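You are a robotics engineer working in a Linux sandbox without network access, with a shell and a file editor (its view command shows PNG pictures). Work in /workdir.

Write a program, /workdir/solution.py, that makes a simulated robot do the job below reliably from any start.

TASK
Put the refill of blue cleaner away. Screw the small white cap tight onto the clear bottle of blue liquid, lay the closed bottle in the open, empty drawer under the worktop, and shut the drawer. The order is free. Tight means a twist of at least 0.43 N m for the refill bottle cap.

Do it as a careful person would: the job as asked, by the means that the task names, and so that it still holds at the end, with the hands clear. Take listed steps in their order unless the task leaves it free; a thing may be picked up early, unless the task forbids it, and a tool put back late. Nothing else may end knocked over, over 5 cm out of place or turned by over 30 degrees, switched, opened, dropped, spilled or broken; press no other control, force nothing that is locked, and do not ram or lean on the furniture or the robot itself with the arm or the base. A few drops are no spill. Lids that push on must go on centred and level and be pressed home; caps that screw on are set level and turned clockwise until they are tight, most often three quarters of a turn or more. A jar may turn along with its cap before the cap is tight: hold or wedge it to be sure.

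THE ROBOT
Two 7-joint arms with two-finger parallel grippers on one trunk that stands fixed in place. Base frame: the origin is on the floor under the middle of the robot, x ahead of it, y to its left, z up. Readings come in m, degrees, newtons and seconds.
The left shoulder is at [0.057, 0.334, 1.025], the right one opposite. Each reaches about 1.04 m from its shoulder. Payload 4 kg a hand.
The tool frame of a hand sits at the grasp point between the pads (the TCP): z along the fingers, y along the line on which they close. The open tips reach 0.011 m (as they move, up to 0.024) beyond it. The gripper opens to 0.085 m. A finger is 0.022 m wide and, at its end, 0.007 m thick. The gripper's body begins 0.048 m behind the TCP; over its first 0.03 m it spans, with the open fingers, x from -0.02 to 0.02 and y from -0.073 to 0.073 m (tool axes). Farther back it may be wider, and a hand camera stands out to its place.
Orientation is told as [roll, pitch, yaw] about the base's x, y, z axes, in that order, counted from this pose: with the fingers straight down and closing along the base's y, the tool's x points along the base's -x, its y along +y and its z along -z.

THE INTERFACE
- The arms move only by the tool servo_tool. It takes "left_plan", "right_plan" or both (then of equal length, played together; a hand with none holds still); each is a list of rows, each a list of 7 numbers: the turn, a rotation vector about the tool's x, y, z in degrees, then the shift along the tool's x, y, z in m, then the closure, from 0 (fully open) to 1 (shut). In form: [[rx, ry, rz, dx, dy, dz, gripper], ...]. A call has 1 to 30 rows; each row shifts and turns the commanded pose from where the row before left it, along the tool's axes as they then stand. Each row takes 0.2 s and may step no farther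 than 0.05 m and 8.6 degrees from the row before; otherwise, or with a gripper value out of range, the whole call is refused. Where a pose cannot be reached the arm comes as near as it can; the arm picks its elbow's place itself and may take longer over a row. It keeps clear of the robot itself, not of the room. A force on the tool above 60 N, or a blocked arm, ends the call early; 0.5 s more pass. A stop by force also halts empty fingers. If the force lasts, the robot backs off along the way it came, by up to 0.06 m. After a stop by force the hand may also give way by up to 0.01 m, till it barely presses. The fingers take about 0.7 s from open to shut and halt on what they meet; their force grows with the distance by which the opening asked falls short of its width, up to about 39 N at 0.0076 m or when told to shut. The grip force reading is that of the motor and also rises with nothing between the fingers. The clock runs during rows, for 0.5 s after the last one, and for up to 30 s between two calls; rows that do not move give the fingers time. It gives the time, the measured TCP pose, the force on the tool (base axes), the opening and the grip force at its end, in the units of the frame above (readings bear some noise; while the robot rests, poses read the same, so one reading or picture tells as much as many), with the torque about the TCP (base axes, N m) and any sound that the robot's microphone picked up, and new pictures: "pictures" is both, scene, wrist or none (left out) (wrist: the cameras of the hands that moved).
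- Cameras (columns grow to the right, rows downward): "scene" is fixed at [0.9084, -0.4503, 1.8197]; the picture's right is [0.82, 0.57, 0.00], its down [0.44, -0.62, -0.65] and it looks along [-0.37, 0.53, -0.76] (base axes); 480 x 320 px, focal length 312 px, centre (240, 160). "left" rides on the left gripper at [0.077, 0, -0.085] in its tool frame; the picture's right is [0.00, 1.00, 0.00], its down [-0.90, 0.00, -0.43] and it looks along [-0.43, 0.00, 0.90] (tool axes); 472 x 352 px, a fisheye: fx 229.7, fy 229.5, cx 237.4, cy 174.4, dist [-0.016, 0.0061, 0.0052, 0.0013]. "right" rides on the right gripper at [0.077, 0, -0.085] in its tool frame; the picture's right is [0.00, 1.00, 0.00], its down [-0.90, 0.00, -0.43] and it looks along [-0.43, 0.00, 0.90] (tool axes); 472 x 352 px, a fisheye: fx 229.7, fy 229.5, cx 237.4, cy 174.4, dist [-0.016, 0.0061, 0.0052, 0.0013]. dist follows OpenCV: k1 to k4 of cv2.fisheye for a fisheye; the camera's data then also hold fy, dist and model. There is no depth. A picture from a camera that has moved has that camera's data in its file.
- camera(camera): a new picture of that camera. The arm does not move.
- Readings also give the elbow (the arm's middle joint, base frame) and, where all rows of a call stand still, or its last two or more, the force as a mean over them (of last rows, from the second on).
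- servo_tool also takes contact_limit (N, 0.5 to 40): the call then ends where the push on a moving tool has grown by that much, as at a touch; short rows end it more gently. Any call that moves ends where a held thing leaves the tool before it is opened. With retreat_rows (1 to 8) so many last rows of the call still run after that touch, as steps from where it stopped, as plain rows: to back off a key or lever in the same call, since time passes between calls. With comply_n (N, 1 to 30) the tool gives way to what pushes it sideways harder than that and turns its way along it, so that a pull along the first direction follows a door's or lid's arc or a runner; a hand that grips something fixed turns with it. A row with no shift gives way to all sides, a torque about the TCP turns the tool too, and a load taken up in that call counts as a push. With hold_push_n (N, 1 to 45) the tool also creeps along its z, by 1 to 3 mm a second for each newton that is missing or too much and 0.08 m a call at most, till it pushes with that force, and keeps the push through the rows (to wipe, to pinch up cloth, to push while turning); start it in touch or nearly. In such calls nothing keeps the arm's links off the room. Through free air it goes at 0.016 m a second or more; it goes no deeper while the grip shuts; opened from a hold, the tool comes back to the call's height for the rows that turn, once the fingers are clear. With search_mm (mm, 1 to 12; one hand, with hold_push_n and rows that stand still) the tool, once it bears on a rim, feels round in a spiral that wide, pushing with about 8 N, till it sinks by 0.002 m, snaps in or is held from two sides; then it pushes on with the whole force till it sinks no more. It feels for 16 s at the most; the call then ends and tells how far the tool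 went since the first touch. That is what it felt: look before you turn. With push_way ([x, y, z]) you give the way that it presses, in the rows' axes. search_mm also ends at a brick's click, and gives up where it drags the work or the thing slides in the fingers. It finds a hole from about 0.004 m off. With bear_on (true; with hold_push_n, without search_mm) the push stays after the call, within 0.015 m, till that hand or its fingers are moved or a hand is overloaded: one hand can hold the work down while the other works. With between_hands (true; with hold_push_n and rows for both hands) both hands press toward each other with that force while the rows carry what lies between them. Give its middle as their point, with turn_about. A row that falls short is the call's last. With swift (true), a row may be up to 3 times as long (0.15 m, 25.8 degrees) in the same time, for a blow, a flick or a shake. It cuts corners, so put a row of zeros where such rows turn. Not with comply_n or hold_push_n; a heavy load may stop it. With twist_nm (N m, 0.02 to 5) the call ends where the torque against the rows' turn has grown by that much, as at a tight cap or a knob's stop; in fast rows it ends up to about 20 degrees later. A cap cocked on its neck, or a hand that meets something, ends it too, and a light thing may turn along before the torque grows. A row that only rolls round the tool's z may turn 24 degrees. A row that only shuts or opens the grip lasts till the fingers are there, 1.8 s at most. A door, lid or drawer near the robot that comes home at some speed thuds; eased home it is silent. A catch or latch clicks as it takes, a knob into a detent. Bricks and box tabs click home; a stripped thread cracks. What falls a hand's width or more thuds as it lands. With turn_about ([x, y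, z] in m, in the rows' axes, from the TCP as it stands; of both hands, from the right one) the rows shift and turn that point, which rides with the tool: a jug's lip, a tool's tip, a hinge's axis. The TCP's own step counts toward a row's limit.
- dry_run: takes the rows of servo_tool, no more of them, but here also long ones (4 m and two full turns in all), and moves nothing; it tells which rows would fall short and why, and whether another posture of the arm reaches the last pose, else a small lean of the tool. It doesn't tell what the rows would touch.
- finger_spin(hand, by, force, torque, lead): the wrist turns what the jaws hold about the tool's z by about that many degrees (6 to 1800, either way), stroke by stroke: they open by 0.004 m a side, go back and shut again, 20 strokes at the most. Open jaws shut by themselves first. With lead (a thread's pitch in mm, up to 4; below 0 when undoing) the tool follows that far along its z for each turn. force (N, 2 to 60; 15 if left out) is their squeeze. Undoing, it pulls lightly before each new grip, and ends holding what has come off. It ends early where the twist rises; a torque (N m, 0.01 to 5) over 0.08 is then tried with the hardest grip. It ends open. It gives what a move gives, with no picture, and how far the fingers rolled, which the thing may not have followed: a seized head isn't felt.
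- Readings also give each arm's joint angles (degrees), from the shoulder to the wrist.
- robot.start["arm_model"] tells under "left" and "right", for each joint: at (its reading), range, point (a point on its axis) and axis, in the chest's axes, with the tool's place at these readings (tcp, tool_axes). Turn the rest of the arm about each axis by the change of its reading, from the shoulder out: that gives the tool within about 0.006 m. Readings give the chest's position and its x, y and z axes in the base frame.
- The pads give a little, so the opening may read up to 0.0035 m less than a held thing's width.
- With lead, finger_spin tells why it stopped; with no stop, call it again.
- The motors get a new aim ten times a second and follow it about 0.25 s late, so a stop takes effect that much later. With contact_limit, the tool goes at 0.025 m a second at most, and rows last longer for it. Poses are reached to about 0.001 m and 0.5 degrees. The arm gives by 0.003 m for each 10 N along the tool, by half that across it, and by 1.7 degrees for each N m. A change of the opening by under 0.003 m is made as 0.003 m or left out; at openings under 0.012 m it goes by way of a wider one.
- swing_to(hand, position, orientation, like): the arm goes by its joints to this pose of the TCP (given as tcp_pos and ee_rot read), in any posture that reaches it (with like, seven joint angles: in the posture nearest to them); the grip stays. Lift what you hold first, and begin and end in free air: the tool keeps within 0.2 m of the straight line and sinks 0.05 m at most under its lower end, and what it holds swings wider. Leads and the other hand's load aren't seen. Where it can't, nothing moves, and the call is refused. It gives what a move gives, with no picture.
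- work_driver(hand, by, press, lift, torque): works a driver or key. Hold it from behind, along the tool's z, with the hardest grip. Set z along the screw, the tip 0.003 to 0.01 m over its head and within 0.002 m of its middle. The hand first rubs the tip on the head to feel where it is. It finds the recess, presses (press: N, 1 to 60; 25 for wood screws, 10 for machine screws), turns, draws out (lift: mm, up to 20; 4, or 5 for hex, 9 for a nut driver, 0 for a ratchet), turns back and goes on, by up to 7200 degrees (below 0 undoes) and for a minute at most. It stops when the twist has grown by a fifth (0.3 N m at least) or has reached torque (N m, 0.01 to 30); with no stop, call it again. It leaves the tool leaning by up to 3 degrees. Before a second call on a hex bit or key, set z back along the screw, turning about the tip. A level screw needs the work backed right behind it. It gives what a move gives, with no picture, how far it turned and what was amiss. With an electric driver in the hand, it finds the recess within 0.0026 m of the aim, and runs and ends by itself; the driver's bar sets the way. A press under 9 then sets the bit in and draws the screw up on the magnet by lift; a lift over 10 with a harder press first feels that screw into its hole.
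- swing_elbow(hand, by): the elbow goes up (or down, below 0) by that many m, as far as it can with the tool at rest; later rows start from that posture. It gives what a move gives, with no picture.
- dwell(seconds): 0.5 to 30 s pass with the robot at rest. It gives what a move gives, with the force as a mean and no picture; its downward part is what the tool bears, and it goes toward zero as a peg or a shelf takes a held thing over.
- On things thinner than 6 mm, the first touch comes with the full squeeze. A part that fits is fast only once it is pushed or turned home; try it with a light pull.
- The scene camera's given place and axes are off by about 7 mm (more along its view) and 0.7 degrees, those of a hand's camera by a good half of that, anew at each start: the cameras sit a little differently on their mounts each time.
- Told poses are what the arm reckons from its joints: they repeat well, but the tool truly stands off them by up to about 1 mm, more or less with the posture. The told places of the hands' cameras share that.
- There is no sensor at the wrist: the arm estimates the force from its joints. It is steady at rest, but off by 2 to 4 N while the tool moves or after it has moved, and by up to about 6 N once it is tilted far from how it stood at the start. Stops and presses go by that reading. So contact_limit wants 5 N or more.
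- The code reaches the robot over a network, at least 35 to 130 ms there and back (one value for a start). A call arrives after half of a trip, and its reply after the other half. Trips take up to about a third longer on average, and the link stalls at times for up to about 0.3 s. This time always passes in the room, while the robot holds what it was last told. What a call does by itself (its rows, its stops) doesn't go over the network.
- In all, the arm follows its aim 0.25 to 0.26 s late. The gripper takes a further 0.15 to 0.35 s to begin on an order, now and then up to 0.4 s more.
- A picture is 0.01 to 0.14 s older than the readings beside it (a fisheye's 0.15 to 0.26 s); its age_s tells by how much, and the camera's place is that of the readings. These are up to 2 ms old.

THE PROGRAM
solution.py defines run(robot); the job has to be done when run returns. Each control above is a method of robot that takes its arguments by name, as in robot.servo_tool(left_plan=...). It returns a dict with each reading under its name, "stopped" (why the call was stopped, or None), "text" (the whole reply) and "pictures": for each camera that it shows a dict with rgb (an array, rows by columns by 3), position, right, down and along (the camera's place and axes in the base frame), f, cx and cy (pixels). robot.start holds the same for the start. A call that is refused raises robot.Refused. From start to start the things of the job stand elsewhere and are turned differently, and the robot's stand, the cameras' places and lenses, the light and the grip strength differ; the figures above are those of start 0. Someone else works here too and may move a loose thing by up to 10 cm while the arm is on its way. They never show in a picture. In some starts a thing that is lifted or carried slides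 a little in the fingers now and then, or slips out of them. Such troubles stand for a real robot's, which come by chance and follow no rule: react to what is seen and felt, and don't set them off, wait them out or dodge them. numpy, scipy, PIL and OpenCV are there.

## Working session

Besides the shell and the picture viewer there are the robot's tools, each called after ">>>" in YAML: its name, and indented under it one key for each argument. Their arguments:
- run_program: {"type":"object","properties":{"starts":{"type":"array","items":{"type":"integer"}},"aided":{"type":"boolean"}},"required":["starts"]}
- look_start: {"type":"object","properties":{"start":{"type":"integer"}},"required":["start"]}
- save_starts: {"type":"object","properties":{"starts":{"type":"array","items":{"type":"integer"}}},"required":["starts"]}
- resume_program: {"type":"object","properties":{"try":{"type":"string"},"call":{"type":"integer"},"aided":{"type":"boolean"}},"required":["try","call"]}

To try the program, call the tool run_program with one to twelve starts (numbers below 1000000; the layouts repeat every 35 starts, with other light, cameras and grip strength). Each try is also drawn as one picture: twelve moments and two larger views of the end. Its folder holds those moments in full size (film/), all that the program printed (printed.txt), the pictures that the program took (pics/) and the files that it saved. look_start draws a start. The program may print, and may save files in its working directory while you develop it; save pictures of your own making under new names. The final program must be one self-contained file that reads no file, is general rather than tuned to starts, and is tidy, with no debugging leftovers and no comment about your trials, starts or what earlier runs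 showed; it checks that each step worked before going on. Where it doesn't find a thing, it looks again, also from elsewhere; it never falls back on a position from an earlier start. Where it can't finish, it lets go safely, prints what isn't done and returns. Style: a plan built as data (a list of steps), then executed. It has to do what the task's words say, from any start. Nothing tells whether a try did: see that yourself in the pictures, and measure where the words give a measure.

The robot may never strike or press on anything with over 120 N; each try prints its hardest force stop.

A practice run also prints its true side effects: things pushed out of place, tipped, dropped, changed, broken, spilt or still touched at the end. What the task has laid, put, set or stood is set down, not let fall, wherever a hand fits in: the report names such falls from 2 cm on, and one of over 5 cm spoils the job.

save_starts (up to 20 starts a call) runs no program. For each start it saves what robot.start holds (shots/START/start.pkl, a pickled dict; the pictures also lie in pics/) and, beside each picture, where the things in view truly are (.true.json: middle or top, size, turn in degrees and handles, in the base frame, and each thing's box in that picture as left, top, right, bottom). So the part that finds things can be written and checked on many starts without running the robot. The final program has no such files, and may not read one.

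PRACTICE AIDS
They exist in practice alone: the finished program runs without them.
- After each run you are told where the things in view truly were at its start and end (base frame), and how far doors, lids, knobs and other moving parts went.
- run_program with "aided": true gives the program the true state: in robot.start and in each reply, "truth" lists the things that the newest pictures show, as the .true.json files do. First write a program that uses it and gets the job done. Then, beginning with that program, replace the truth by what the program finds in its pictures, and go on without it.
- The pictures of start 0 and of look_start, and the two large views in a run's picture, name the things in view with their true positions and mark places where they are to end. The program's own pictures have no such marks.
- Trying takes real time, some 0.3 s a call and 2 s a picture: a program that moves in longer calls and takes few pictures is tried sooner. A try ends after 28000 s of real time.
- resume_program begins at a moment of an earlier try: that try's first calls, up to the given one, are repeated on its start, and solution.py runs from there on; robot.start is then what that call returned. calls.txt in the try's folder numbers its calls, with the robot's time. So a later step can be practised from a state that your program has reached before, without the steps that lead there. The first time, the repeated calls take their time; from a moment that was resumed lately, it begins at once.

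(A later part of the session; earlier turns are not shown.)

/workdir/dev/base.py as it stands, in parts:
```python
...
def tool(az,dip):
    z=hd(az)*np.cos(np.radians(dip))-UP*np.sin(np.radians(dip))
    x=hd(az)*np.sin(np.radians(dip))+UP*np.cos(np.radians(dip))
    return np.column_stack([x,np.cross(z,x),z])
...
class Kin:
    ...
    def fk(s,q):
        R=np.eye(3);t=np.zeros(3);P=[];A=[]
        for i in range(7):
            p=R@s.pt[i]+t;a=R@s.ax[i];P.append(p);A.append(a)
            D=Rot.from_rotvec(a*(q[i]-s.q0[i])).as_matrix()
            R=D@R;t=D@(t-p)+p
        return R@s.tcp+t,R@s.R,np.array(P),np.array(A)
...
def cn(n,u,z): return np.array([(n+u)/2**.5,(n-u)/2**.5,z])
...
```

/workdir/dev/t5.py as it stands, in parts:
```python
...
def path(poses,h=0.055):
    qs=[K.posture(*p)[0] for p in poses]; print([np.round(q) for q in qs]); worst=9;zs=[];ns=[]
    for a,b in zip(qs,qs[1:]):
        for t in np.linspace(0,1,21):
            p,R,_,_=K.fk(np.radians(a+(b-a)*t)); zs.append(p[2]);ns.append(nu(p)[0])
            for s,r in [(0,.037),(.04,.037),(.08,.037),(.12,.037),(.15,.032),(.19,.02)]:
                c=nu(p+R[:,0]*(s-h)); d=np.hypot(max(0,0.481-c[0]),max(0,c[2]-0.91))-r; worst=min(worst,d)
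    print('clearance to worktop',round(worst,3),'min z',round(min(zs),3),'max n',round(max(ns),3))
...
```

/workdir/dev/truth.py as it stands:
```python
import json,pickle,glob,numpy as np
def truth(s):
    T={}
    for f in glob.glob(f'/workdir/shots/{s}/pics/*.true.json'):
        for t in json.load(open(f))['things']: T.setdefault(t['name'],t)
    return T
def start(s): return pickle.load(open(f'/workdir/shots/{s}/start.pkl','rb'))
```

View /workdir/dev/m1.png

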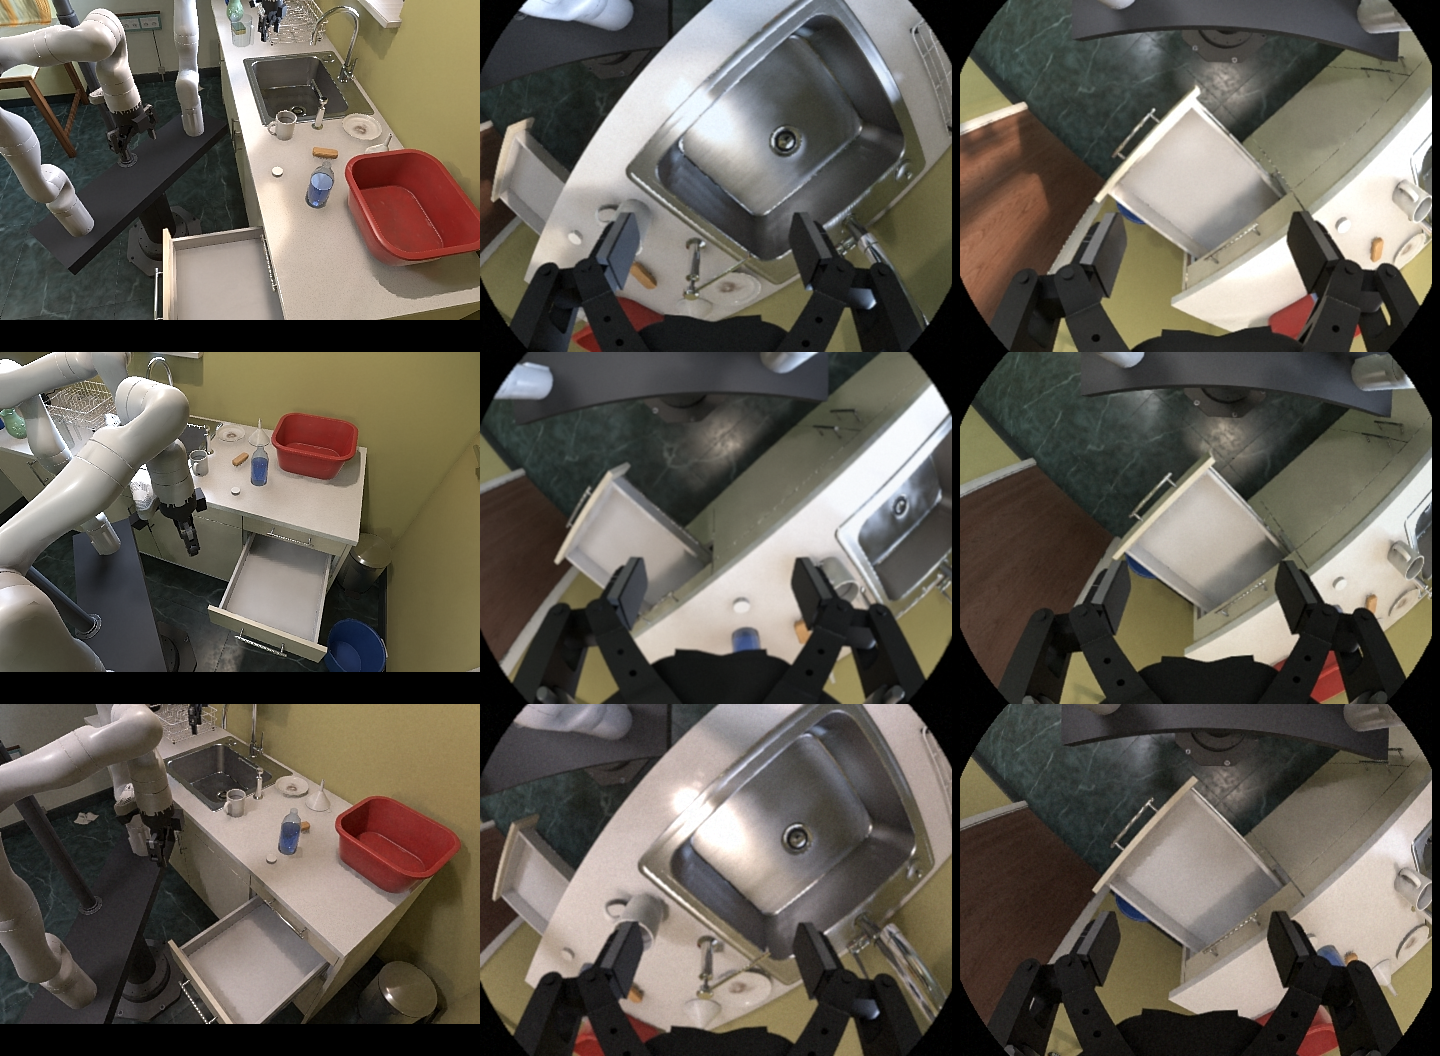

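```bash
cd /workdir; python - <<'E'
import sys;sys.path.insert(0,'/workdir/dev')
from truth import *
import numpy as np
T=truth(0)
for k,v in T.items(): print(k,v)
for s in range(20):
    T=truth(s);st=start(s)
    f=lambda n:(lambda c:'(%.3f %.3f)'%((c[0]+c[1])/2**.5,(c[0]-c[1])/2**.5))(T[n].get('centre',T[n].get('top'))) if n in T else '-'
    print(s,'bot',f('refill bottle'),'cap',f('refill bottle cap'),'dr',f('second sink unit drawer'),'L',st['left_tcp_pos'],st['left_joint angles'][6],'R',st['right_tcp_pos'])
E
cat dev/e1.py dev/e2.py
```

```text
refill bottle {'name': 'refill bottle', 'centre': [0.766, 0.187, 1.006], 'size': [0.074, 0.072, 0.192], 'yaw': -148.0, 'tilt': 0, 'foot_top_z': [0.91, 1.102], 'box': [305, 161, 335, 209]}
second sink unit drawer inside {'name': 'second sink unit drawer inside', 'top': [0.669, -0.116, 0.622], 'size': [0.36, 0.486], 'yaw': -45.0}
second sink unit drawer {'name': 'second sink unit drawer', 'centre': [0.623, -0.162, 0.643], 'handles': [[0.449, -0.336, 0.659]], 'moves': 'slides', 'axis': [-0.71, -0.71, 0.0], 'now': 0.4, 'shut_open': [0.0, 0.475], 'box': [154, 226, 285, 320]}
soap pump {'name': 'soap pump', 'centre': [0.578, 0.551, 1.045], 'handles': [[0.6, 0.529, 1.056]], 'moves': 'slides', 'axis': [0.0, 0.0, -1.0], 'now': -0.0, 'shut_open': [0.0, 0.013], 'box': [311, 79, 328, 108]}
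tap spout {'name': 'tap spout', 'centre': [0.495, 0.848, 1.182], 'handles': [[0.416, 0.769, 1.146]], 'moves': 'turns', 'axis': [0.0, 0.0, 1.0], 'pivot': [0.55, 0.904, 1.002], 'now': 0.0, 'shut_open': [0.0, 60.0], 'box': [310, 6, 361, 66]}
tea mug {'name': 'tea mug', 'centre': [0.501, 0.387, 0.957], 'size': [0.116, 0.078, 0.095], 'yaw': -125.0, 'tilt': 0, 'foot_top_z': [0.91, 1.005], 'handles': [[0.47, 0.343, 0.965]], 'box': [267, 111, 297, 141]}
0 bot (0.674 0.409) cap - dr (0.326 0.555) L [0.3103, 0.5746, 1.213] -134.0 R [0.3487, -0.1416, 1.2131]
1 bot (0.554 0.499) cap (0.532 0.320) dr (0.326 0.555) L [0.3499, 0.1386, 1.2129] 145.2 R [0.3493, -0.1397, 1.2127]
2 bot (0.571 0.505) cap (0.619 0.345) dr (0.376 0.505) L [0.3441, 0.1509, 1.2128] 148.4 R [0.3515, -0.1329, 1.213]
3 bot (0.720 0.354) cap (0.620 0.281) dr (0.375 0.555) L [0.3277, 0.1847, 1.2129] 151.8 R [0.3456, -0.1484, 1.238]
4 bot (0.660 0.718) cap - dr (0.326 0.555) L [0.355, 0.1247, 1.2425] 145.0 R [0.3453, -0.1492, 1.2129]
5 bot (0.583 0.487) cap (0.570 0.380) dr (0.326 0.555) L [0.3568, 0.1193, 1.2131] 144.3 R [0.3313, -0.1776, 1.2129]
6 bot (0.592 0.378) cap (0.620 0.274) dr (0.375 0.555) L [0.3257, 0.188, 1.2126] 152.1 R [0.3623, -0.0999, 1.2386]
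7 bot (0.660 0.329) cap - dr (0.326 0.506) L [0.3001, 0.5851, 1.2135] -131.7 R [0.3611, -0.1074, 1.2126]
8 bot (0.553 0.597) cap (0.523 0.320) dr (0.326 0.555) L [0.3529, 0.1287, 1.2136] 144.2 R [0.3163, -0.2041, 1.2127]
9 bot (0.593 0.699) cap - dr (0.376 0.605) L [0.3619, 0.1023, 1.2385] 141.8 R [0.3197, -0.1983, 1.213]
10 bot (0.622 0.405) cap (0.543 0.320) dr (0.375 0.555) L [0.3407, 0.1605, 1.2131] 148.8 R [0.3447, -0.151, 1.2131]
11 bot (0.518 0.490) cap (0.528 0.270) dr (0.326 0.506) L [0.3438, 0.1538, 1.2128] 147.8 R [0.333, -0.1751, 1.2129]
12 bot (0.542 0.425) cap (0.492 0.270) dr (0.326 0.506) L [0.3514, 0.135, 1.213] 144.6 R [0.345, -0.1507, 1.2128]
13 bot (0.531 0.218) cap (0.508 0.320) dr (0.326 0.555) L [0.3557, 0.121, 1.2129] 144.8 R [0.3537, -0.128, 1.2463]
14 bot (0.544 0.499) cap (0.604 0.320) dr (0.326 0.555) L [0.3511, 0.1362, 1.2121] 146.4 R [0.3198, -0.1983, 1.2133]
15 bot (0.517 0.704) cap (0.570 0.412) dr (0.326 0.555) L [0.3623, 0.1027, 1.2129] 142.7 R [0.3327, -0.1754, 1.2132]
16 bot (0.668 0.543) cap (0.620 0.330) dr (0.376 0.605) L [0.3537, 0.1278, 1.2125] 145.4 R [0.3379, -0.1654, 1.2133]
17 bot (0.739 0.664) cap - dr (0.376 0.605) L [0.3538, 0.1259, 1.2132] 144.9 R [0.3349, -0.1716, 1.2465]
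18 bot (0.614 0.706) cap (0.570 0.410) dr (0.326 0.555) L [0.3683, 0.0756, 1.2129] 139.0 R [0.3228, -0.1944, 1.2126]
19 bot (0.529 0.484) cap (0.526 0.320) dr (0.326 0.555) L [0.3497, 0.1377, 1.2131] 145.0 R [0.3249, -0.19, 1.2132]
def run(robot):
    b=B(robot)
    T={t['name']:t for t in robot.start['truth']}
    print(robot.start['truth'])
    bot=np.array(T['refill bottle']['centre']); cap=np.array(T['refill bottle cap']['centre'])
    try:
        r=b.swing('right',[0.50,-0.25,1.05],tool(45,90)); print(r['text'])
        r=b.call('camera',camera='right'); print(r['text'], r.keys())
        b.move('right',[0.50,-0.25,1.05],tool(45,70)); b.cam('right')
        b.move('right',[0.45,-0.3,1.2],tool(45,55)); b.cam('right')
        b.swing('left',[0.5,0.2,1.25],tool(-20,75)); b.cam('left')
        b.move('left',cap+[0,0,0.15],tool(45,90)); b.cam('left')
        b.move('left',cap+[0,0,0.06],tool(45,90)); b.cam('left')
        b.move('left',cap+[0,0,0.30],tool(45,90)); b.cam('scene')
        az=np.degrees(np.arctan2(bot[1]+0.334,bot[0]-0.057))
        g=np.array([bot[0],bot[1],1.0])
        r=b.move('right',g-hd(az)*0.2+[0,0,0.05],tool(az,0)); print(r['text']); b.cam('right')
        b.move('right',g-hd(az)*0.10,tool(az,0)); b.cam('right');b.cam('scene')
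        r=b.call('dry_run',right_plan=[[0,0,0,0,0,0.5,0]]); print(r)
    finally:
        b.save()
def run(robot):
    b=B(robot); K={h:Kin(robot.start,h) for h in('left','right')}
    bot=np.array(tr(robot.start,'refill bottle')['centre']); cap=np.array(tr(robot.start,'refill bottle cap')['centre'])
    try:
        az=np.degrees(np.arctan2(bot[1]+0.33,bot[0]-0.06)); g=np.array([bot[0],bot[1],1.0])
        go(b,K,'right',g-hd(az)*0.14+[0,0,0.03],tool(az,0)); b.cam('right')
        a=np.degrees(np.arctan2(*(cap-bot)[1::-1]))
        a=70
        go(b,K,'left',cap+[0,0,0.2],tool(a,90)); b.cam('left'); show(b)
        b.move('left',cap+[0,0,0.06],tool(a,90),g=0.3); b.cam('left'); show(b)
        b.move('left',[cap[0],cap[1],0.91+0.025],tool(a,90),step=0.015)
        b.grip('left',1.); b.cam('left'); show(b)
        b.move('left',cap+[0,0,0.05],tool(a,90),step=0.015); b.cam('left'); show(b)
        spot=cn(0.57,0.25,1.0)
        b.move('left',spot+[-0.02,0.06,0.16],tool(-15,90)); b.cam('left'); show(b)
        b.move('right',g-hd(az)*0.08,tool(az,0),step=0.02); b.cam('right');show(b)
        b.move('right',g+hd(az)*0.003,tool(az,0),step=0.015); b.cam('right');show(b)
        b.grip('right',1.); b.cam('right'); show(b)
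        b.move('right',g+hd(az)*0.003+[0,0,0.015],tool(az,0),step=0.005); b.cam('right');show(b)
        b.move('right',spot+[0,0,0.015],tool(48,0),step=0.015); b.cam('right');show(b)
        r=b.move('right',spot+[0,0,-0.006],tool(48,0),step=0.002,contact_limit=6); print(r['text']); b.cam('right');show(b)
        b.cam('left'); show(b)
        B_=np.array(tr(b.log[-1][2],'refill bottle')['centre'])
        b.move('left',[B_[0],B_[1],1.102+0.05],tool(-15,90),step=0.02);b.cam('left');b.cam('right');b.cam('scene');show(b)
        b.move('left',[B_[0],B_[1],1.102+0.03],tool(-15,90),step=0.02);b.cam('left');b.cam('right');show(b)
    finally:
        b.save()
```

```bash
cd /workdir; cat > dev/core.py <<'E'
"""Cap the refill bottle, lay it in the open drawer and shut the drawer.

The left hand takes the cap from above.  The right hand takes the bottle from the
side, stands it where both hands reach, holds it while the cap is screwed on, lays
it in the drawer and pushes the drawer shut.  Lengths are in m, angles in degrees.
"""
import warnings

import cv2
import numpy as np
from scipy.spatial.transform import Rotation

UP = np.array([0.0, 0.0, 1.0])

# The robot.
UPPER_ARM, FOREARM, HAND = 0.421, 0.314, 0.3095
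FULL_OPENING = 0.085

# The furniture and the things.
WORKTOP = 0.91
DRAWER_FLOOR = 0.622
CAP_RADIUS, CAP_HEIGHT = 0.0195, 0.016
BOTTLE_RADIUS, BOTTLE_HEIGHT = 0.0365, 0.192


class Setback(Exception):
    """A step did not work."""


def heading(azimuth):
    return np.array([np.cos(np.radians(azimuth)), np.sin(np.radians(azimuth)), 0.0])


def azimuth_of(vector):
    return float(np.degrees(np.arctan2(vector[1], vector[0])))


def at_height(point, z):
    return np.array([point[0], point[1], z])


def gap(a, b):
    """Distance between two points as seen from above."""
    return float(np.hypot(a[0] - b[0], a[1] - b[1]))


def turn(axis, degrees):
    return Rotation.from_rotvec(np.radians(degrees) * np.asarray(axis)).as_matrix()


def pointing(azimuth, dip):
    """Tool axes with the fingers along an azimuth, dipped, and the camera on top."""
    return turn(UP, azimuth) @ turn([0, 1, 0], 90 + dip) @ turn(UP, 180)


FINGERS_DOWN = pointing(180, 90)


class Arm:
    """One arm with its gripper and camera."""

    def __init__(self, robot, side, readings):
        self.robot, self.side, self.readings = robot, side, readings
        joints = np.array(robot.start["arm_model"][side]["point"])
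        chest_axes = np.array(robot.start["chest axes"])
        self.shoulder = robot.start["chest position"] + at_height(joints[0], joints[1][2]) @ chest_axes
        self.closure = 0.0

    def reading(self, name):
        return np.array(self.readings[f"{self.side}_{name}"], float)

    @property
    def place(self):
        return self.reading("tcp_pos")

    @property
    def axes(self):
        return Rotation.from_euler("xyz", self.reading("ee_rot"), degrees=True).as_matrix() @ FINGERS_DOWN

    @property
    def width(self):
        return float(self.reading("width"))

    def bearing(self, point):
        return azimuth_of(point - self.shoulder)

    def out(self, azimuth, distance, z):
        return at_height(self.shoulder + distance * heading(azimuth), z)

    def call(self, control, **arguments):
        reply = getattr(self.robot, control)(**arguments)
        self.readings.update(reply)
        return reply

    def play(self, rows, **options):
        """Run rows; returns why they were stopped, or None."""
        for first in range(0, len(rows), 30):
            plan = {f"{self.side}_plan": rows[first:first + 30]}
            stopped = self.call("servo_tool", **plan, **options)["stopped"]
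            if stopped:
                return stopped
        return None

    def glide(self, place, axes=None, step=0.03, swivel=6.0, **options):
        """Go straight to a pose; returns why the arm was stopped, or None."""
        start = self.axes
        shift = place - self.place
        twist = np.zeros(3) if axes is None else Rotation.from_matrix(start.T @ axes).as_rotvec(degrees=True)
        count = int(max(np.linalg.norm(shift) / step, np.linalg.norm(twist) / swivel)) + 1
        rows = [[*twist / count, *shift / count @ start @ turn(twist, i / count), self.closure] for i in range(count)]
        return self.play(np.array(rows).tolist(), **options)

    def move(self, place, axes=None, **options):
        """Go straight to a pose through free air."""
        self.arrive(place, self.glide(place, axes, **options))

    def arrive(self, place, stopped):
        if stopped or np.linalg.norm(self.place - place) > 0.008:
            raise Setback(f"the {self.side} hand did not get there ({stopped or 'out of reach'})")

    def posture(self, place, axes):
        """Joint angles for a pose, elbow up; None where the arm is too short or too long for it."""
        wrist = place - HAND * axes[:, 2] - self.shoulder
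        cosine = (wrist @ wrist - UPPER_ARM ** 2 - FOREARM ** 2) / (2 * UPPER_ARM * FOREARM)
        if not -0.81 < cosine < 0.96:
            return None
        elbow = np.arccos(cosine)
        lift = np.arctan2(np.hypot(*wrist[:2]), wrist[2]) - np.arctan2(FOREARM * np.sin(elbow), UPPER_ARM + FOREARM * cosine)
        forearm = turn(UP, azimuth_of(wrist)) @ turn([0, 1, 0], np.degrees(lift + elbow))
        with warnings.catch_warnings(action="ignore"):
            twist, bend, roll = Rotation.from_matrix(forearm.T @ axes @ turn(UP, 180)).as_euler("ZYZ", degrees=True)
        if axes[2, 2] > -0.7:
            twist, bend, roll = twist % 360 - 180, -bend, roll % 360 - 180
        mirror = 1 if self.side == "left" else -1
        return [-mirror * azimuth_of(wrist), np.degrees(lift), 0.0, np.degrees(elbow), mirror * twist, bend, mirror * roll]

    def reaches(self, place, axes):
        joints = self.posture(place, axes)
        return joints is not None and abs(joints[5]) < 114 and abs(joints[6]) < 165

    def swing(self, place, axes):
        """Go by the joints to a pose in free air."""
        with warnings.catch_warnings(action="ignore"):
            angles = Rotation.from_matrix(axes @ FINGERS_DOWN.T).as_euler("xyz", degrees=True)
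        joints = self.posture(place, axes)
        if joints is None:
            raise Setback(f"the {self.side} hand cannot reach that far")
        reply = self.call("swing_to", hand=self.side, position=place.tolist(), orientation=angles.tolist(),
                          like=[float(angle) for angle in joints])
        self.arrive(place, reply["stopped"])

    def grip(self, opening):
        self.closure = 1.0 - opening / FULL_OPENING
        self.play([[0.0] * 6 + [self.closure]])
        return self.width
E
python - <<'E'
import sys;sys.path.insert(0,'/workdir/dev')
from core import *
from truth import start
from base import Kin,tool,cn,rot_of
print(sys.version)
print(np.round(FINGERS_DOWN,3), np.abs(pointing(33,40)-tool(33,40)).max())
class R: pass
r=R(); r.start=start(1); rd=dict(r.start)
A={s:Arm(r,s,rd) for s in('left','right')}; K={s:Kin(r.start,s) for s in A}
for s in A:
    a=A[s]; print(a.shoulder,np.round(a.posture(a.place,a.axes)),rd[s+'_joint angles'])
def path(s,P):
    a=A[s];k=K[s]
    Q=[]
    for p,Rr in P:
        q=a.posture(p,Rr); 
        if q is None: print('unreach',p); return
        pp,RR,_,_=k.fk(np.radians(q)); print('  q',np.round(q),'err',np.round(np.linalg.norm(pp-p),3),np.round(np.degrees(Rotation.from_matrix(RR.T@Rr).magnitude()),1)); Q.append(np.radians(q))
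    for t in np.linspace(0,1,7):
        pp,RR,PP,_=k.fk(Q[0]*(1-t)+Q[1]*t); print('    n %.3f u %.3f z %.3f dip %.0f'%((pp[0]+pp[1])/2**.5,(pp[0]-pp[1])/2**.5,pp[2],np.degrees(np.arcsin(-RR[2,2]))))
a=A['right']
print('start->S'); path('right',[(a.place,a.axes),(a.out(17,0.58,1.08),pointing(17,0))])
for dn,du in[(0,0),(0,-.05),(.05,.05),(.05,-.05)]:
    print('push',dn,du); path('right',[(cn(.28+dn,.555+du,.92),pointing(45,90)),(cn(.04+dn,.555+du+.04,.86),pointing(45,40))])
    for n,d in[(.04,40),(.2,35),(.42,25),(.49,25)]: print('      ',n,np.round(a.posture(cn(n+dn,.555+du+.04,.695),pointing(45,d))))
E
```

```text
3.13.15 (main, Aug  5 2026, 12:25:43) [GCC 15.3.0]
[[-1.  0. -0.]
 [ 0.  1.  0.]
 [ 0.  0. -1.]] 2.220446049250313e-16
[0.060266 0.330088 1.0249  ] [ 33.   6.   0.  70.   0. 105. 147.] [22.3, 6.4, -12.9, 69.2, 1.5, 104.6, 145.2]
[ 0.060134 -0.329912  1.0249  ] [ 33.   6.   0.  70.  -0. 104. 147.] [32.3, 5.8, -1.0, 69.7, 0.1, 104.5, 146.8]
start->S
  q [ 33.   6.   0.  70.  -0. 104. 147.] err 0.001 0.0
  q [ 17.  30.   0. 139.  -0. -79.  -0.] err 0.001 0.0
    n 0.149 u 0.345 z 1.213 dip 90
    n 0.261 u 0.390 z 1.134 dip 75
    n 0.342 u 0.438 z 1.075 dip 60
    n 0.387 u 0.483 z 1.038 dip 45
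    n 0.397 u 0.519 z 1.026 dip 30
    n 0.374 u 0.541 z 1.041 dip 15
    n 0.322 u 0.547 z 1.079 dip -0
push 0 0
  q [14. 38.  0. 76. -0. 66. 31.] err 0.001 0.0
  q [-46.  36.   0. 131. 102. -51. -17.] err 0.001 0.0
    n 0.281 u 0.554 z 0.920 dip 90
    n 0.211 u 0.707 z 0.892 dip 73
    n 0.141 u 0.806 z 0.880 dip 61
    n 0.090 u 0.842 z 0.866 dip 55
    n 0.060 u 0.812 z 0.844 dip 53
    n 0.045 u 0.724 z 0.833 dip 50
    n 0.041 u 0.595 z 0.859 dip 40
       0.04 [-46.  65.   0. 126.  82. -51.  15.]
       0.2 [-22.  68.   0. 120.  62. -58.   8.]
       0.42 [  1.  75.   0.  95.  48. -58.  -8.]
       0.49 [  6.  77.   0.  84.  47. -51. -15.]
push 0 -0.05
  q [19. 35.  0. 81. -0. 64. 26.] err 0.001 0.0
  q [-46.  35.   0. 140.  96. -50.  -7.] err 0.001 0.0
    n 0.281 u 0.504 z 0.920 dip 90
    n 0.215 u 0.653 z 0.886 dip 75
    n 0.143 u 0.747 z 0.865 dip 64
    n 0.086 u 0.779 z 0.844 dip 60
    n 0.050 u 0.747 z 0.823 dip 58
    n 0.036 u 0.662 z 0.820 dip 53
    n 0.041 u 0.545 z 0.859 dip 40
       0.04 [-46.  68.   0. 135.  73. -53.  29.]
       0.2 [-18.  69.   0. 128.  54. -64.  17.]
       0.42 [  6.  74.   0. 102.  40. -62.  -3.]
       0.49 [ 11.  75.   0.  91.  39. -54.  -9.]
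push 0.05 0.05
  q [13. 48.  0. 57. -0. 76. 32.] err 0.001 0.0
  q [-38.  39.   0. 121. 100. -51. -26.] err 0.001 0.0
    n 0.331 u 0.604 z 0.920 dip 90
    n 0.262 u 0.761 z 0.896 dip 71
    n 0.195 u 0.867 z 0.893 dip 57
    n 0.149 u 0.909 z 0.886 dip 49
    n 0.123 u 0.883 z 0.866 dip 47
    n 0.107 u 0.789 z 0.847 dip 47
    n 0.091 u 0.645 z 0.859 dip 40
       0.04 [-38.  64.   0. 117.  82. -50.   2.]
       0.2 [-18.  68.   0. 108.  66. -53.  -5.]
       0.42 [  1.  77.   0.  80.  55. -50. -20.]
       0.49 [  6.  81.   0.  67.  57. -43. -30.]
push 0.05 -0.05
  q [21. 41.  0. 70. -0. 69. 24.] err 0.001 0.0
  q [-36.  35.   0. 139.  86. -49.  -8.] err 0.001 0.0
    n 0.331 u 0.504 z 0.920 dip 90
    n 0.272 u 0.648 z 0.884 dip 75
    n 0.207 u 0.741 z 0.862 dip 65
    n 0.151 u 0.775 z 0.842 dip 59
    n 0.114 u 0.746 z 0.823 dip 57
    n 0.095 u 0.663 z 0.821 dip 52
    n 0.091 u 0.545 z 0.859 dip 40
       0.04 [-36.  68.   0. 134.  65. -57.  26.]
       0.2 [-10.  68.   0. 123.  50. -62.  11.]
       0.42 [ 10.  75.   0.  94.  39. -56.  -8.]
       0.49 [ 14.  77.   0.  82.  39. -47. -15.]
```

```bash
cd /workdir; cat > dev/job0.py <<'E'


HAND_SHAPE = np.array([[0, 0.05, -0.05, 0.025], [0, -0.05, -0.05, 0.025], [0, 0, -0.11, 0.045],
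                       [0, 0, -0.17, 0.047], [0.077, 0, -0.095, 0.035]])
CLEAR = WORKTOP + 0.24
CAP_GRIP = 0.025
HIGH_GRIP, LOW_GRIP = 0.107, 0.068


class Job:
    def __init__(self, robot):
        self.robot = robot
        self.readings = dict(robot.start)
        self.left, self.right = Arm(robot, "left", self.readings), Arm(robot, "right", self.readings)
        self.T = {}; self.data = []
        self.note(robot.start)

    def note(self, r):
        for t in r.get('truth', []): self.T[t['name']] = t

    def look(self, cam, tag):
        r = self.robot.camera(camera=cam); self.note(r)
        d = dict(r['pictures'][cam]); d['rgb'] = cv2.imencode('.png', d['rgb'])[1]
        arm = self.left if cam == 'left' else self.right
        self.data.append(dict(tag=tag, cam=cam, pic=d, truth={t['name']: t for t in r.get('truth', [])}, T=dict(self.T), place=arm.place, axes=arm.axes, width=arm.width))
        c, b = self.T.get('refill bottle cap'), self.T['refill bottle']
        seen = [t['name'] for t in r.get('truth', [])]
        f = lambda t, a: '%s rel %s tilt %s%s' % (t['centre'], np.round((np.array(t['centre']) - a.place) @ a.axes * 1000), t['tilt'], '' if t['name'] in seen else ' (old)') if t else None
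        print('%6.1f' % self.readings['time_s'], tag, '| cap', f(c, self.left), '| bot', f(b, self.right))

    def cap(self): return at_height(self.T['refill bottle cap']['centre'], WORKTOP)
    def bottle(self): return at_height(self.T['refill bottle']['centre'], WORKTOP)

    def at(self, depth, along, z):
        return at_height(self.origin + depth * self.inward + along * np.cross(self.inward, UP), z)

    def survey(self):
        d = self.T['second sink unit drawer']
        self.inward = -np.array(d['axis']); self.inward /= np.linalg.norm(self.inward)
        self.origin = np.array(d['centre']) + 0.155 * self.inward
        self.front = -0.364
        az = self.left.bearing(self.bottle())
        self.left.swing(self.left.out(az, 0.5, WORKTOP + 0.31), pointing(az, 60))
        self.stage()
        self.look('left', 'overview'); self.look('right', 'stage'); self.look('scene', 'scene')

    def stage(self):
        az = self.right.bearing(self.origin - 0.15 * self.inward)
        self.right.swing(self.right.out(az, 0.59, WORKTOP + 0.14), pointing(az, 0))

    def leaning(self, place, yaw):
        side = np.cross(UP, heading(self.left.bearing(place)))
        for lean in range(0, 41, 2):
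            axes = turn(side, -lean) @ pointing(yaw, 90)
            if self.left.reaches(place, axes):
                return axes
        return None

    def cap_yaw(self, cap, bottle):
        def merit(yaw):
            axes = self.leaning(at_height(cap, WORKTOP + CAP_GRIP), yaw)
            if axes is None or self.leaning(at_height(cap, CLEAR), yaw) is None:
                return -1
            room = min(gap(cap + axes @ ball[:3], bottle) - ball[3] for ball in HAND_SHAPE) - BOTTLE_RADIUS
            return min(room, 0.05) - 0.005 * heading(yaw) @ self.inward
        yaw = max(range(0, 360, 5), key=merit)
        print('yaw', yaw, merit(yaw), 'radial', gap(cap, self.left.shoulder), 'gap', gap(cap, bottle))
        return yaw

    def take_cap(self):
        L = self.left
        for attempt in range(3):
            cap = self.cap(); yaw = self.cap_yaw(cap, self.bottle())
            p = at_height(cap, CLEAR)
            L.swing(p, self.leaning(p, yaw)); self.look('left', 'cap_high'); self.look('right', 'stage2')
            moved = False
            for h in (0.11, 0.06):
                if gap(self.cap(), cap) > 0.01: moved = True; break
                p = at_height(cap, WORKTOP + h)
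                L.move(p, self.leaning(p, yaw)); self.look('left', 'cap_%d' % (h * 1000))
            if moved or gap(self.cap(), cap) > 0.01:
                print('CAP MOVED'); p = at_height(L.place, CLEAR); L.move(p, self.leaning(p, yaw)); continue
            p = at_height(cap, WORKTOP + CAP_GRIP)
            L.grip(0.066)
            L.move(p, self.leaning(p, yaw), step=0.005, contact_limit=8)
            print('width', L.grip(0.0)); self.look('left', 'cap_gripped')
            p = at_height(cap, CLEAR)
            print('up', L.glide(p, self.leaning(p, yaw)), L.width); self.look('left', 'cap_lifted')
            self.yaw = yaw
            az = L.bearing(p)
            L.swing(L.out(az, 0.44, CLEAR + 0.03), pointing(yaw, 90)); self.look('left', 'cap_wait')
            return

    def place_bottle(self):
        R = self.right
        self.look('right', 'stage3')
        for attempt in range(3):
            b = self.bottle(); az = R.bearing(b); grip = at_height(b, WORKTOP + HIGH_GRIP)
            for back in (0.14, 0.08):
                R.move(grip - back * heading(az), pointing(az, 0)); self.look('right', 'bottle_%d' % (back * 1000))
                if gap(self.bottle(), b) > 0.01: break
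            else:
                break
            print('BOTTLE MOVED')
            R.move(R.out(az, 0.59, WORKTOP + 0.14))
        R.move(grip + 0.003 * heading(az), step=0.015)
        print('width', R.grip(0.0)); self.look('right', 'bottle_gripped')
        depth = (self.at(0.075, 0, 0) - self.left.shoulder) @ self.inward
        spot = at_height(self.left.shoulder + depth * self.inward + np.sqrt(0.555 ** 2 - depth ** 2) * np.cross(self.inward, UP), grip[2])
        az = R.bearing(spot)
        R.move(R.place + 0.02 * UP, step=0.01); self.look('right', 'bottle_lifted')
        R.move(spot + 0.02 * UP, pointing(az, 0), step=0.02); self.look('right', 'bottle_carried')
        print('down', R.glide(spot - 0.012 * UP, step=0.003, contact_limit=6), R.place, R.reading('ft_force'))
        R.grip(FULL_OPENING); self.look('right', 'bottle_released')
        R.move(at_height(self.bottle(), grip[2]) + 0.003 * heading(az), pointing(az, 0), step=0.005); self.look('right', 'neck_open')
        print('width', R.grip(0.0)); self.look('right', 'neck')

    def seat_cap(self):
        L = self.left
        self.look('left', 'cap_wait2')
        neck = self.bottle()
        off = at_height(np.array(self.T['refill bottle cap']['centre']) - L.place, 0)
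        L.move(at_height(neck - off, CLEAR), pointing(self.yaw, 90), step=0.02); self.look('left', 'cap_over'); self.look('right', 'neck_under')
        off = at_height(np.array(self.T['refill bottle cap']['centre']) - L.place, 0)
        L.move(at_height(neck - off, WORKTOP + 0.224), step=0.008); self.look('right', 'neck_near')
        print('touch', L.glide(at_height(neck - off, WORKTOP + 0.195), step=0.002, contact_limit=6), L.place, L.reading('ft_force'))
        if L.place[2] > WORKTOP + 0.210:
            print('SEARCH', L.play([[0, 0, 0, 0, 0, 0, 1]] * 3, hold_push_n=8, search_mm=7), L.place)
        self.look('right', 'seated')
        L.grip(0.055); self.look('right', 'seated_open'); self.look('left', 'seated_open_l')
        L.move(at_height(neck, WORKTOP + 0.208), step=0.002)

    def tighten(self):
        L = self.left
        r = L.call('finger_spin', hand='left', by=720, force=20, torque=0.6, lead=3)
        print({k: v for k, v in r.items() if k not in ('text', 'truth', 'pictures') and not k.startswith(('left_', 'right_', 'chest'))}, L.place, L.reading('joint angles'))
        self.look('right', 'tight')
        L.grip(0.0); f0 = L.reading('ft_force')
        L.glide(L.place + 0.004 * UP, step=0.001); print('pull', f0, L.reading('ft_force'), L.width, L.place)
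        L.glide(L.place - 0.003 * UP, step=0.001)
        L.grip(0.07)
        L.move(at_height(L.place, CLEAR))
        self.look('right', 'capped')
        az = L.bearing(L.place)
        L.swing(L.out(az + 15, 0.42, CLEAR + 0.07), pointing(az + 15, 75))

    def lay_bottle(self):
        R = self.right
        R.grip(FULL_OPENING)
        R.move(at_height(R.place, WORKTOP + LOW_GRIP), step=0.01); self.look('right', 'low_open')
        print('width', R.grip(0.0)); self.look('right', 'low_gripped')
        R.move(R.place + 0.025 * UP, step=0.01); self.look('right', 'low_lifted')
        p = self.at(-0.12, 0, WORKTOP + 0.10); az = R.bearing(p)
        R.move(p, pointing(az, 0), step=0.02); self.look('right', 'over_drawer')
        R.move(p, pointing(az, 20), swivel=4)
        self.way_back = [(p, pointing(az, 20))]
        p = self.at(-0.2, 0, WORKTOP + 0.01); az = R.bearing(p)
        R.swing(p, pointing(az, 70)); self.look('right', 'tipped')
        self.way_back.append((p, pointing(az, 70)))
        down = pointing(azimuth_of(self.inward), 90)
        R.move(at_height(p, DRAWER_FLOOR + 0.2), down, step=0.02, swivel=4); self.look('right', 'above_floor')
        R.move(at_height(p, DRAWER_FLOOR + 0.06), step=0.02)
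        print('down', R.glide(at_height(p, DRAWER_FLOOR + 0.015), step=0.003, contact_limit=10), R.place, R.reading('ft_force')); self.look('right', 'on_floor')
        R.grip(FULL_OPENING); self.look('right', 'laid')
        R.move(at_height(p, DRAWER_FLOOR + 0.2)); self.look('right', 'laid_above')

    def shut_drawer(self):
        R = self.right
        R.move(*self.way_back[1]); self.look('right', 'laid_high')
        R.swing(*self.way_back[0])
        az = azimuth_of(self.inward)
        R.closure = 1.0
        R.move(self.at(self.front - 0.07, 0.08, 0.82), pointing(az, 35)); self.look('right', 'push_high'); print(R.reading('joint angles'), R.reading('elbow'))
        R.move(self.at(self.front - 0.07, 0.08, 0.70)); print(R.reading('joint angles'), R.reading('elbow'))
        R.move(self.at(self.front - 0.03, 0.08, 0.70))
        R.move(self.at(self.front, 0.08, 0.70), step=0.005)
        R.move(self.at(-0.04, 0.08, 0.70), pointing(az, 25), step=0.015); print(R.reading('joint angles'), R.reading('elbow'))
        s = R.glide(self.at(0.04, 0.08, 0.70), step=0.004, contact_limit=15); print(s, self.readings.get('heard'), (R.place - self.origin) @ self.inward)
        R.move(R.place - 0.1 * self.inward); self.look('right', 'shut')
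        R.closure = 0.0
        R.move(self.at(-0.2, 0.08, 0.85), pointing(az, 25)); self.look('right', 'shut_far'); self.look('scene', 'end')


def run(robot):
    import pickle
    job = Job(robot)
    try:
        for step in (job.survey, job.take_cap, job.place_bottle, job.seat_cap, job.tighten, job.lay_bottle, job.shut_drawer):
            print('==', step.__name__); step()
    except (Setback, robot.Refused) as e:
        print('FAILED', e); job.look('scene', 'fail'); job.look('left', 'fail'); job.look('right', 'fail')
    finally:
        pickle.dump(job.data, open('data.pkl', 'wb'))
E
cat dev/core.py dev/job0.py > solution.py
```

```text
(no output)
```

>>> run_program:
  starts: [0,15]
  aided: true

```text
start 0: the program ran to its end; ended at 178 s after 96 calls; force stops 0; side effects: none; picture: runs/011_start0/film.png
truly, at the start (base frame, m): refill bottle middle [0.766, 0.187, 1.006], turned -148.0 degrees; second sink unit drawer inside top [0.669, -0.116, 0.622], turned -45.0 degrees; second sink unit drawer middle [0.623, -0.162, 0.643], slid to 0.4 (shut 0.0, open 0.475); soap pump middle [0.578, 0.551, 1.045], slid to -0.0 (shut 0.0, open 0.013); tap spout middle [0.495, 0.848, 1.182], turned to 0.0 degrees (shut 0.0, open 60.0); tea mug middle [0.501, 0.387, 0.957], turned -125.0 degrees
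truly, at the end (base frame, m): refill bottle middle [0.896, 0.1, 0.658], turned -47.0 degrees; second sink unit drawer middle [0.906, 0.121, 0.643], slid to -0.0 (shut 0.0, open 0.475); tea mug middle [0.501, 0.387, 0.957], turned -125.0 degrees; soap pump middle [0.578, 0.551, 1.045], slid to -0.0 (shut 0.0, open 0.013); nail brush middle [0.7, 0.386, 0.927], turned 25.0 degrees
truly, parts that move: second sink unit drawer slides from 0 (shut) to 475 (open) mm: 400 at the start, -0 to 400 on the way, -0 at the end; soap pump slides from 0 (shut) to 13 (open) mm: -0 at the start, -0 to -0 on the way, -0 at the end; tap spout turns from 0 (shut) to 60 (open) degrees: 0 at the start, 0 to 0 on the way, 0 at the end; top sink unit drawer slides from 0 (shut) to 475 (open) mm: 0 at the start, 0 to 0 on the way, 0 at the end; third sink unit drawer slides from 0 (shut) to 475 (open) mm: 0 at the start, 0 to 0 on the way, 0 at the end
598, 0.191, 1.006] rel [-11.  -1.  -1.] tilt 0
== lay_bottle
 122.5 low_open | cap [0.598, 0.19, 1.097] rel [ 81. 145. 149.] tilt 0 | bot [0.598, 0.19, 1.006] rel [28. -0. -1.] tilt 0
width 0.0596
 125.0 low_gripped | cap [0.599, 0.192, 1.097] rel [ 82. 143. 149.] tilt 0 | bot [0.6, 0.192, 1.006] rel [28.  0.  1.] tilt 0
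 127.0 low_lifted | cap [0.6, 0.192, 1.123] rel [ 90. 143. 124.] tilt 0 | bot [0.6, 0.192, 1.032] rel [29. -0.  1.] tilt 0
 131.1 over_drawer | cap [0.644, -0.139, 1.126] rel [129. 474. 131.] tilt 2 | bot [0.647, -0.138, 1.034] rel [25. -1. -0.] tilt 2
 137.7 tipped | cap [0.696, -0.167, 0.963] rel [138. 503. 302.] tilt 68 | bot [0.614, -0.188, 0.929] rel [25.  0.  0.] tilt 68
 140.4 above_floor | cap [0.672, -0.113, 0.828] rel [ 81. 449. 427.] tilt 85 | bot [0.608, -0.177, 0.82] rel [24. -0.  2.] tilt 85
down stopped in row 9 (right hand): the force on the tool changed by as much as was asked; the commanded pose now lies on the row's line, as far along as the tool got [ 0.5904 -0.1942  0.6622] [ 0.3  0.4 -0.7]
 144.8 on_floor | cap [0.672, -0.113, 0.659] rel [ 38. 448. 590.] tilt 90 | bot [0.607, -0.177, 0.659] rel [24. -0.  3.] tilt 90
 146.2 laid | cap [0.678, -0.118, 0.659] rel [ 43. 454. 592.] tilt 90 | bot [0.613, -0.182, 0.658] rel [24.  7.  5.] tilt 90
 148.8 laid_above | cap [0.679, -0.119, 0.658] rel [ 44. 455. 593.] tilt 90 | bot [0.613, -0.183, 0.658] rel [ 24.   9. 162.] tilt 90
== shut_drawer
 151.0 laid_high | cap [0.679, -0.119, 0.658] rel [ 45. 455. 593.] tilt 90 | bot [0.613, -0.183, 0.658] rel [-67.  -4. 255.] tilt 90
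 159.6 push_high | cap [0.679, -0.119, 0.658] rel [ 45. 455. 593.] tilt 90 | bot [0.613, -0.183, 0.658] rel [ 13. -74. 304.] tilt 90
[-39.4  47.7  11.3 123.7  96.3 -64.   -9.7] [ 0.2981 -0.532   1.3069]
[-40.8  67.2   8.9 118.3  86.6 -63.6   5.9] [ 0.3499 -0.5882  1.187 ]
[ -7.3  76.3 -10.7  86.4  56.9 -46.3  -9.6] [ 0.4651 -0.387   1.1262]
stopped in row 15 (right hand): the force on the tool changed by as much as was asked; the commanded pose now lies on the row's line, as far along as the tool got click 0.010745829510126757
 175.6 shut | cap [0.962, 0.164, 0.658] rel [322. 175. 665.] tilt 90 | bot [0.896, 0.1, 0.658] rel [ 93. -70. 301.] tilt 90
 177.6 shut_far | cap [0.962, 0.164, 0.658] rel [322. 175. 665.] tilt 90 (old) | bot [0.896, 0.1, 0.658] rel [  6. -73. 465.] tilt 90
 177.6 end | cap [0.962, 0.164, 0.658] rel [322. 175. 665.] tilt 90 (old) | bot [0.896, 0.1, 0.658] rel [  6. -73. 465.] tilt 90

start 15: the program ran to its end; ended at 180 s after 96 calls; force stops 0; side effects: none; picture: runs/011_start15/film.png
truly, at the start (base frame, m): refill bottle middle [0.863, -0.132, 1.006], turned -14.0 degrees; second sink unit drawer inside top [0.669, -0.116, 0.622], turned -45.0 degrees; second sink unit drawer middle [0.623, -0.162, 0.643], slid to 0.4 (shut 0.0, open 0.475); tea mug middle [0.501, 0.387, 0.957], turned -125.0 degrees; refill bottle cap middle [0.694, 0.112, 0.918], turned 45.0 degrees
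truly, at the end (base frame, m): refill bottle middle [0.9, 0.104, 0.658], turned -45.0 degrees; second sink unit drawer middle [0.906, 0.121, 0.643], slid to -0.0 (shut 0.0, open 0.475); tea mug middle [0.501, 0.387, 0.957], turned -125.0 degrees; soap pump middle [0.578, 0.551, 1.045], slid to -0.0 (shut 0.0, open 0.013); nail brush middle [0.798, 0.288, 0.927], turned 25.0 degrees
truly, parts that move: second sink unit drawer slides from 0 (shut) to 475 (open) mm: 400 at the start, -0 to 400 on the way, -0 at the end; top sink unit drawer slides from 0 (shut) to 475 (open) mm: 0 at the start, 0 to 0 on the way, 0 at the end; soap pump slides from 0 (shut) to 13 (open) mm: -0 at the start, -0 to -0 on the way, -0 at the end; third sink unit drawer slides from 0 (shut) to 475 (open) mm: 0 at the start, 0 to 0 on the way, 0 at the end
97, 0.189, 1.006] rel [-12.   0.  -3.] tilt 0
== lay_bottle
 125.2 low_open | cap [0.597, 0.19, 1.097] rel [ 81. 144. 148.] tilt 0 | bot [0.597, 0.19, 1.006] rel [28. -1. -3.] tilt 0
width 0.0605
 127.7 low_gripped | cap [0.598, 0.19, 1.098] rel [ 82. 144. 147.] tilt 0 | bot [0.598, 0.19, 1.006] rel [28. -0. -2.] tilt 0
 129.7 low_lifted | cap [0.598, 0.19, 1.123] rel [ 88. 144. 123.] tilt 0 | bot [0.598, 0.19, 1.031] rel [27. -0. -2.] tilt 0
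 133.8 over_drawer | cap [0.646, -0.138, 1.129] rel [135. 472. 129.] tilt 0 | bot [0.646, -0.138, 1.038] rel [28. -0. -2.] tilt 0
 140.5 tipped | cap [0.7, -0.166, 0.964] rel [145. 501. 302.] tilt 70 | bot [0.617, -0.188, 0.932] rel [28.  1. -2.] tilt 70
 143.2 above_floor | cap [0.675, -0.108, 0.823] rel [ 85. 443. 432.] tilt 90 | bot [0.61, -0.173, 0.823] rel [28. -0. -1.] tilt 90
down stopped in row 12 (right hand): the force on the tool changed by as much as was asked; the commanded pose now lies on the row's line, as far along as the tool got [ 0.5922 -0.1935  0.6571] [ 0.1  1.1 -2.5]
 148.5 on_floor | cap [0.677, -0.109, 0.659] rel [ 45. 444. 591.] tilt 90 | bot [0.612, -0.174, 0.659] rel [28.  0. -2.] tilt 90
 149.9 laid | cap [0.682, -0.114, 0.658] rel [ 49. 449. 593.] tilt 90 | bot [0.617, -0.179, 0.658] rel [28.  6. -1.] tilt 90
 152.6 laid_above | cap [0.683, -0.115, 0.658] rel [ 50. 450. 594.] tilt 90 | bot [0.618, -0.179, 0.658] rel [ 31.   8. 161.] tilt 90
== shut_drawer
 154.7 laid_high | cap [0.683, -0.115, 0.658] rel [ 50. 450. 594.] tilt 90 | bot [0.618, -0.179, 0.658] rel [-62.  -7. 257.] tilt 90
 162.9 push_high | cap [0.683, -0.115, 0.658] rel [ 50. 450. 594.] tilt 90 | bot [0.618, -0.179, 0.658] rel [ 18. -72. 308.] tilt 90
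[-38.7  48.   12.3 124.2  95.5 -64.8  -9.1] [ 0.3008 -0.5312  1.305 ]
[-40.2  67.2   9.9 118.4  86.5 -64.5   5.6] [ 0.353  -0.585   1.1868]
[ -7.3  76.2 -10.8  86.5  56.9 -46.   -9.5] [ 0.4638 -0.388   1.1259]
stopped in row 15 (right hand): the force on the tool changed by as much as was asked; the commanded pose now lies on the row's line, as far along as the tool got click 0.010462986797652073
 177.3 shut | cap [0.966, 0.168, 0.658] rel [325. 169. 667.] tilt 90 | bot [0.9, 0.104, 0.658] rel [ 94. -71. 308.] tilt 90
 179.4 shut_far | cap [0.966, 0.168, 0.658] rel [325. 169. 667.] tilt 90 (old) | bot [0.9, 0.104, 0.658] rel [  8. -74. 469.] tilt 90
 179.4 end | cap [0.966, 0.168, 0.658] rel [325. 169. 667.] tilt 90 (old) | bot [0.9, 0.104, 0.658] rel [  8. -74. 469.] tilt 90
```

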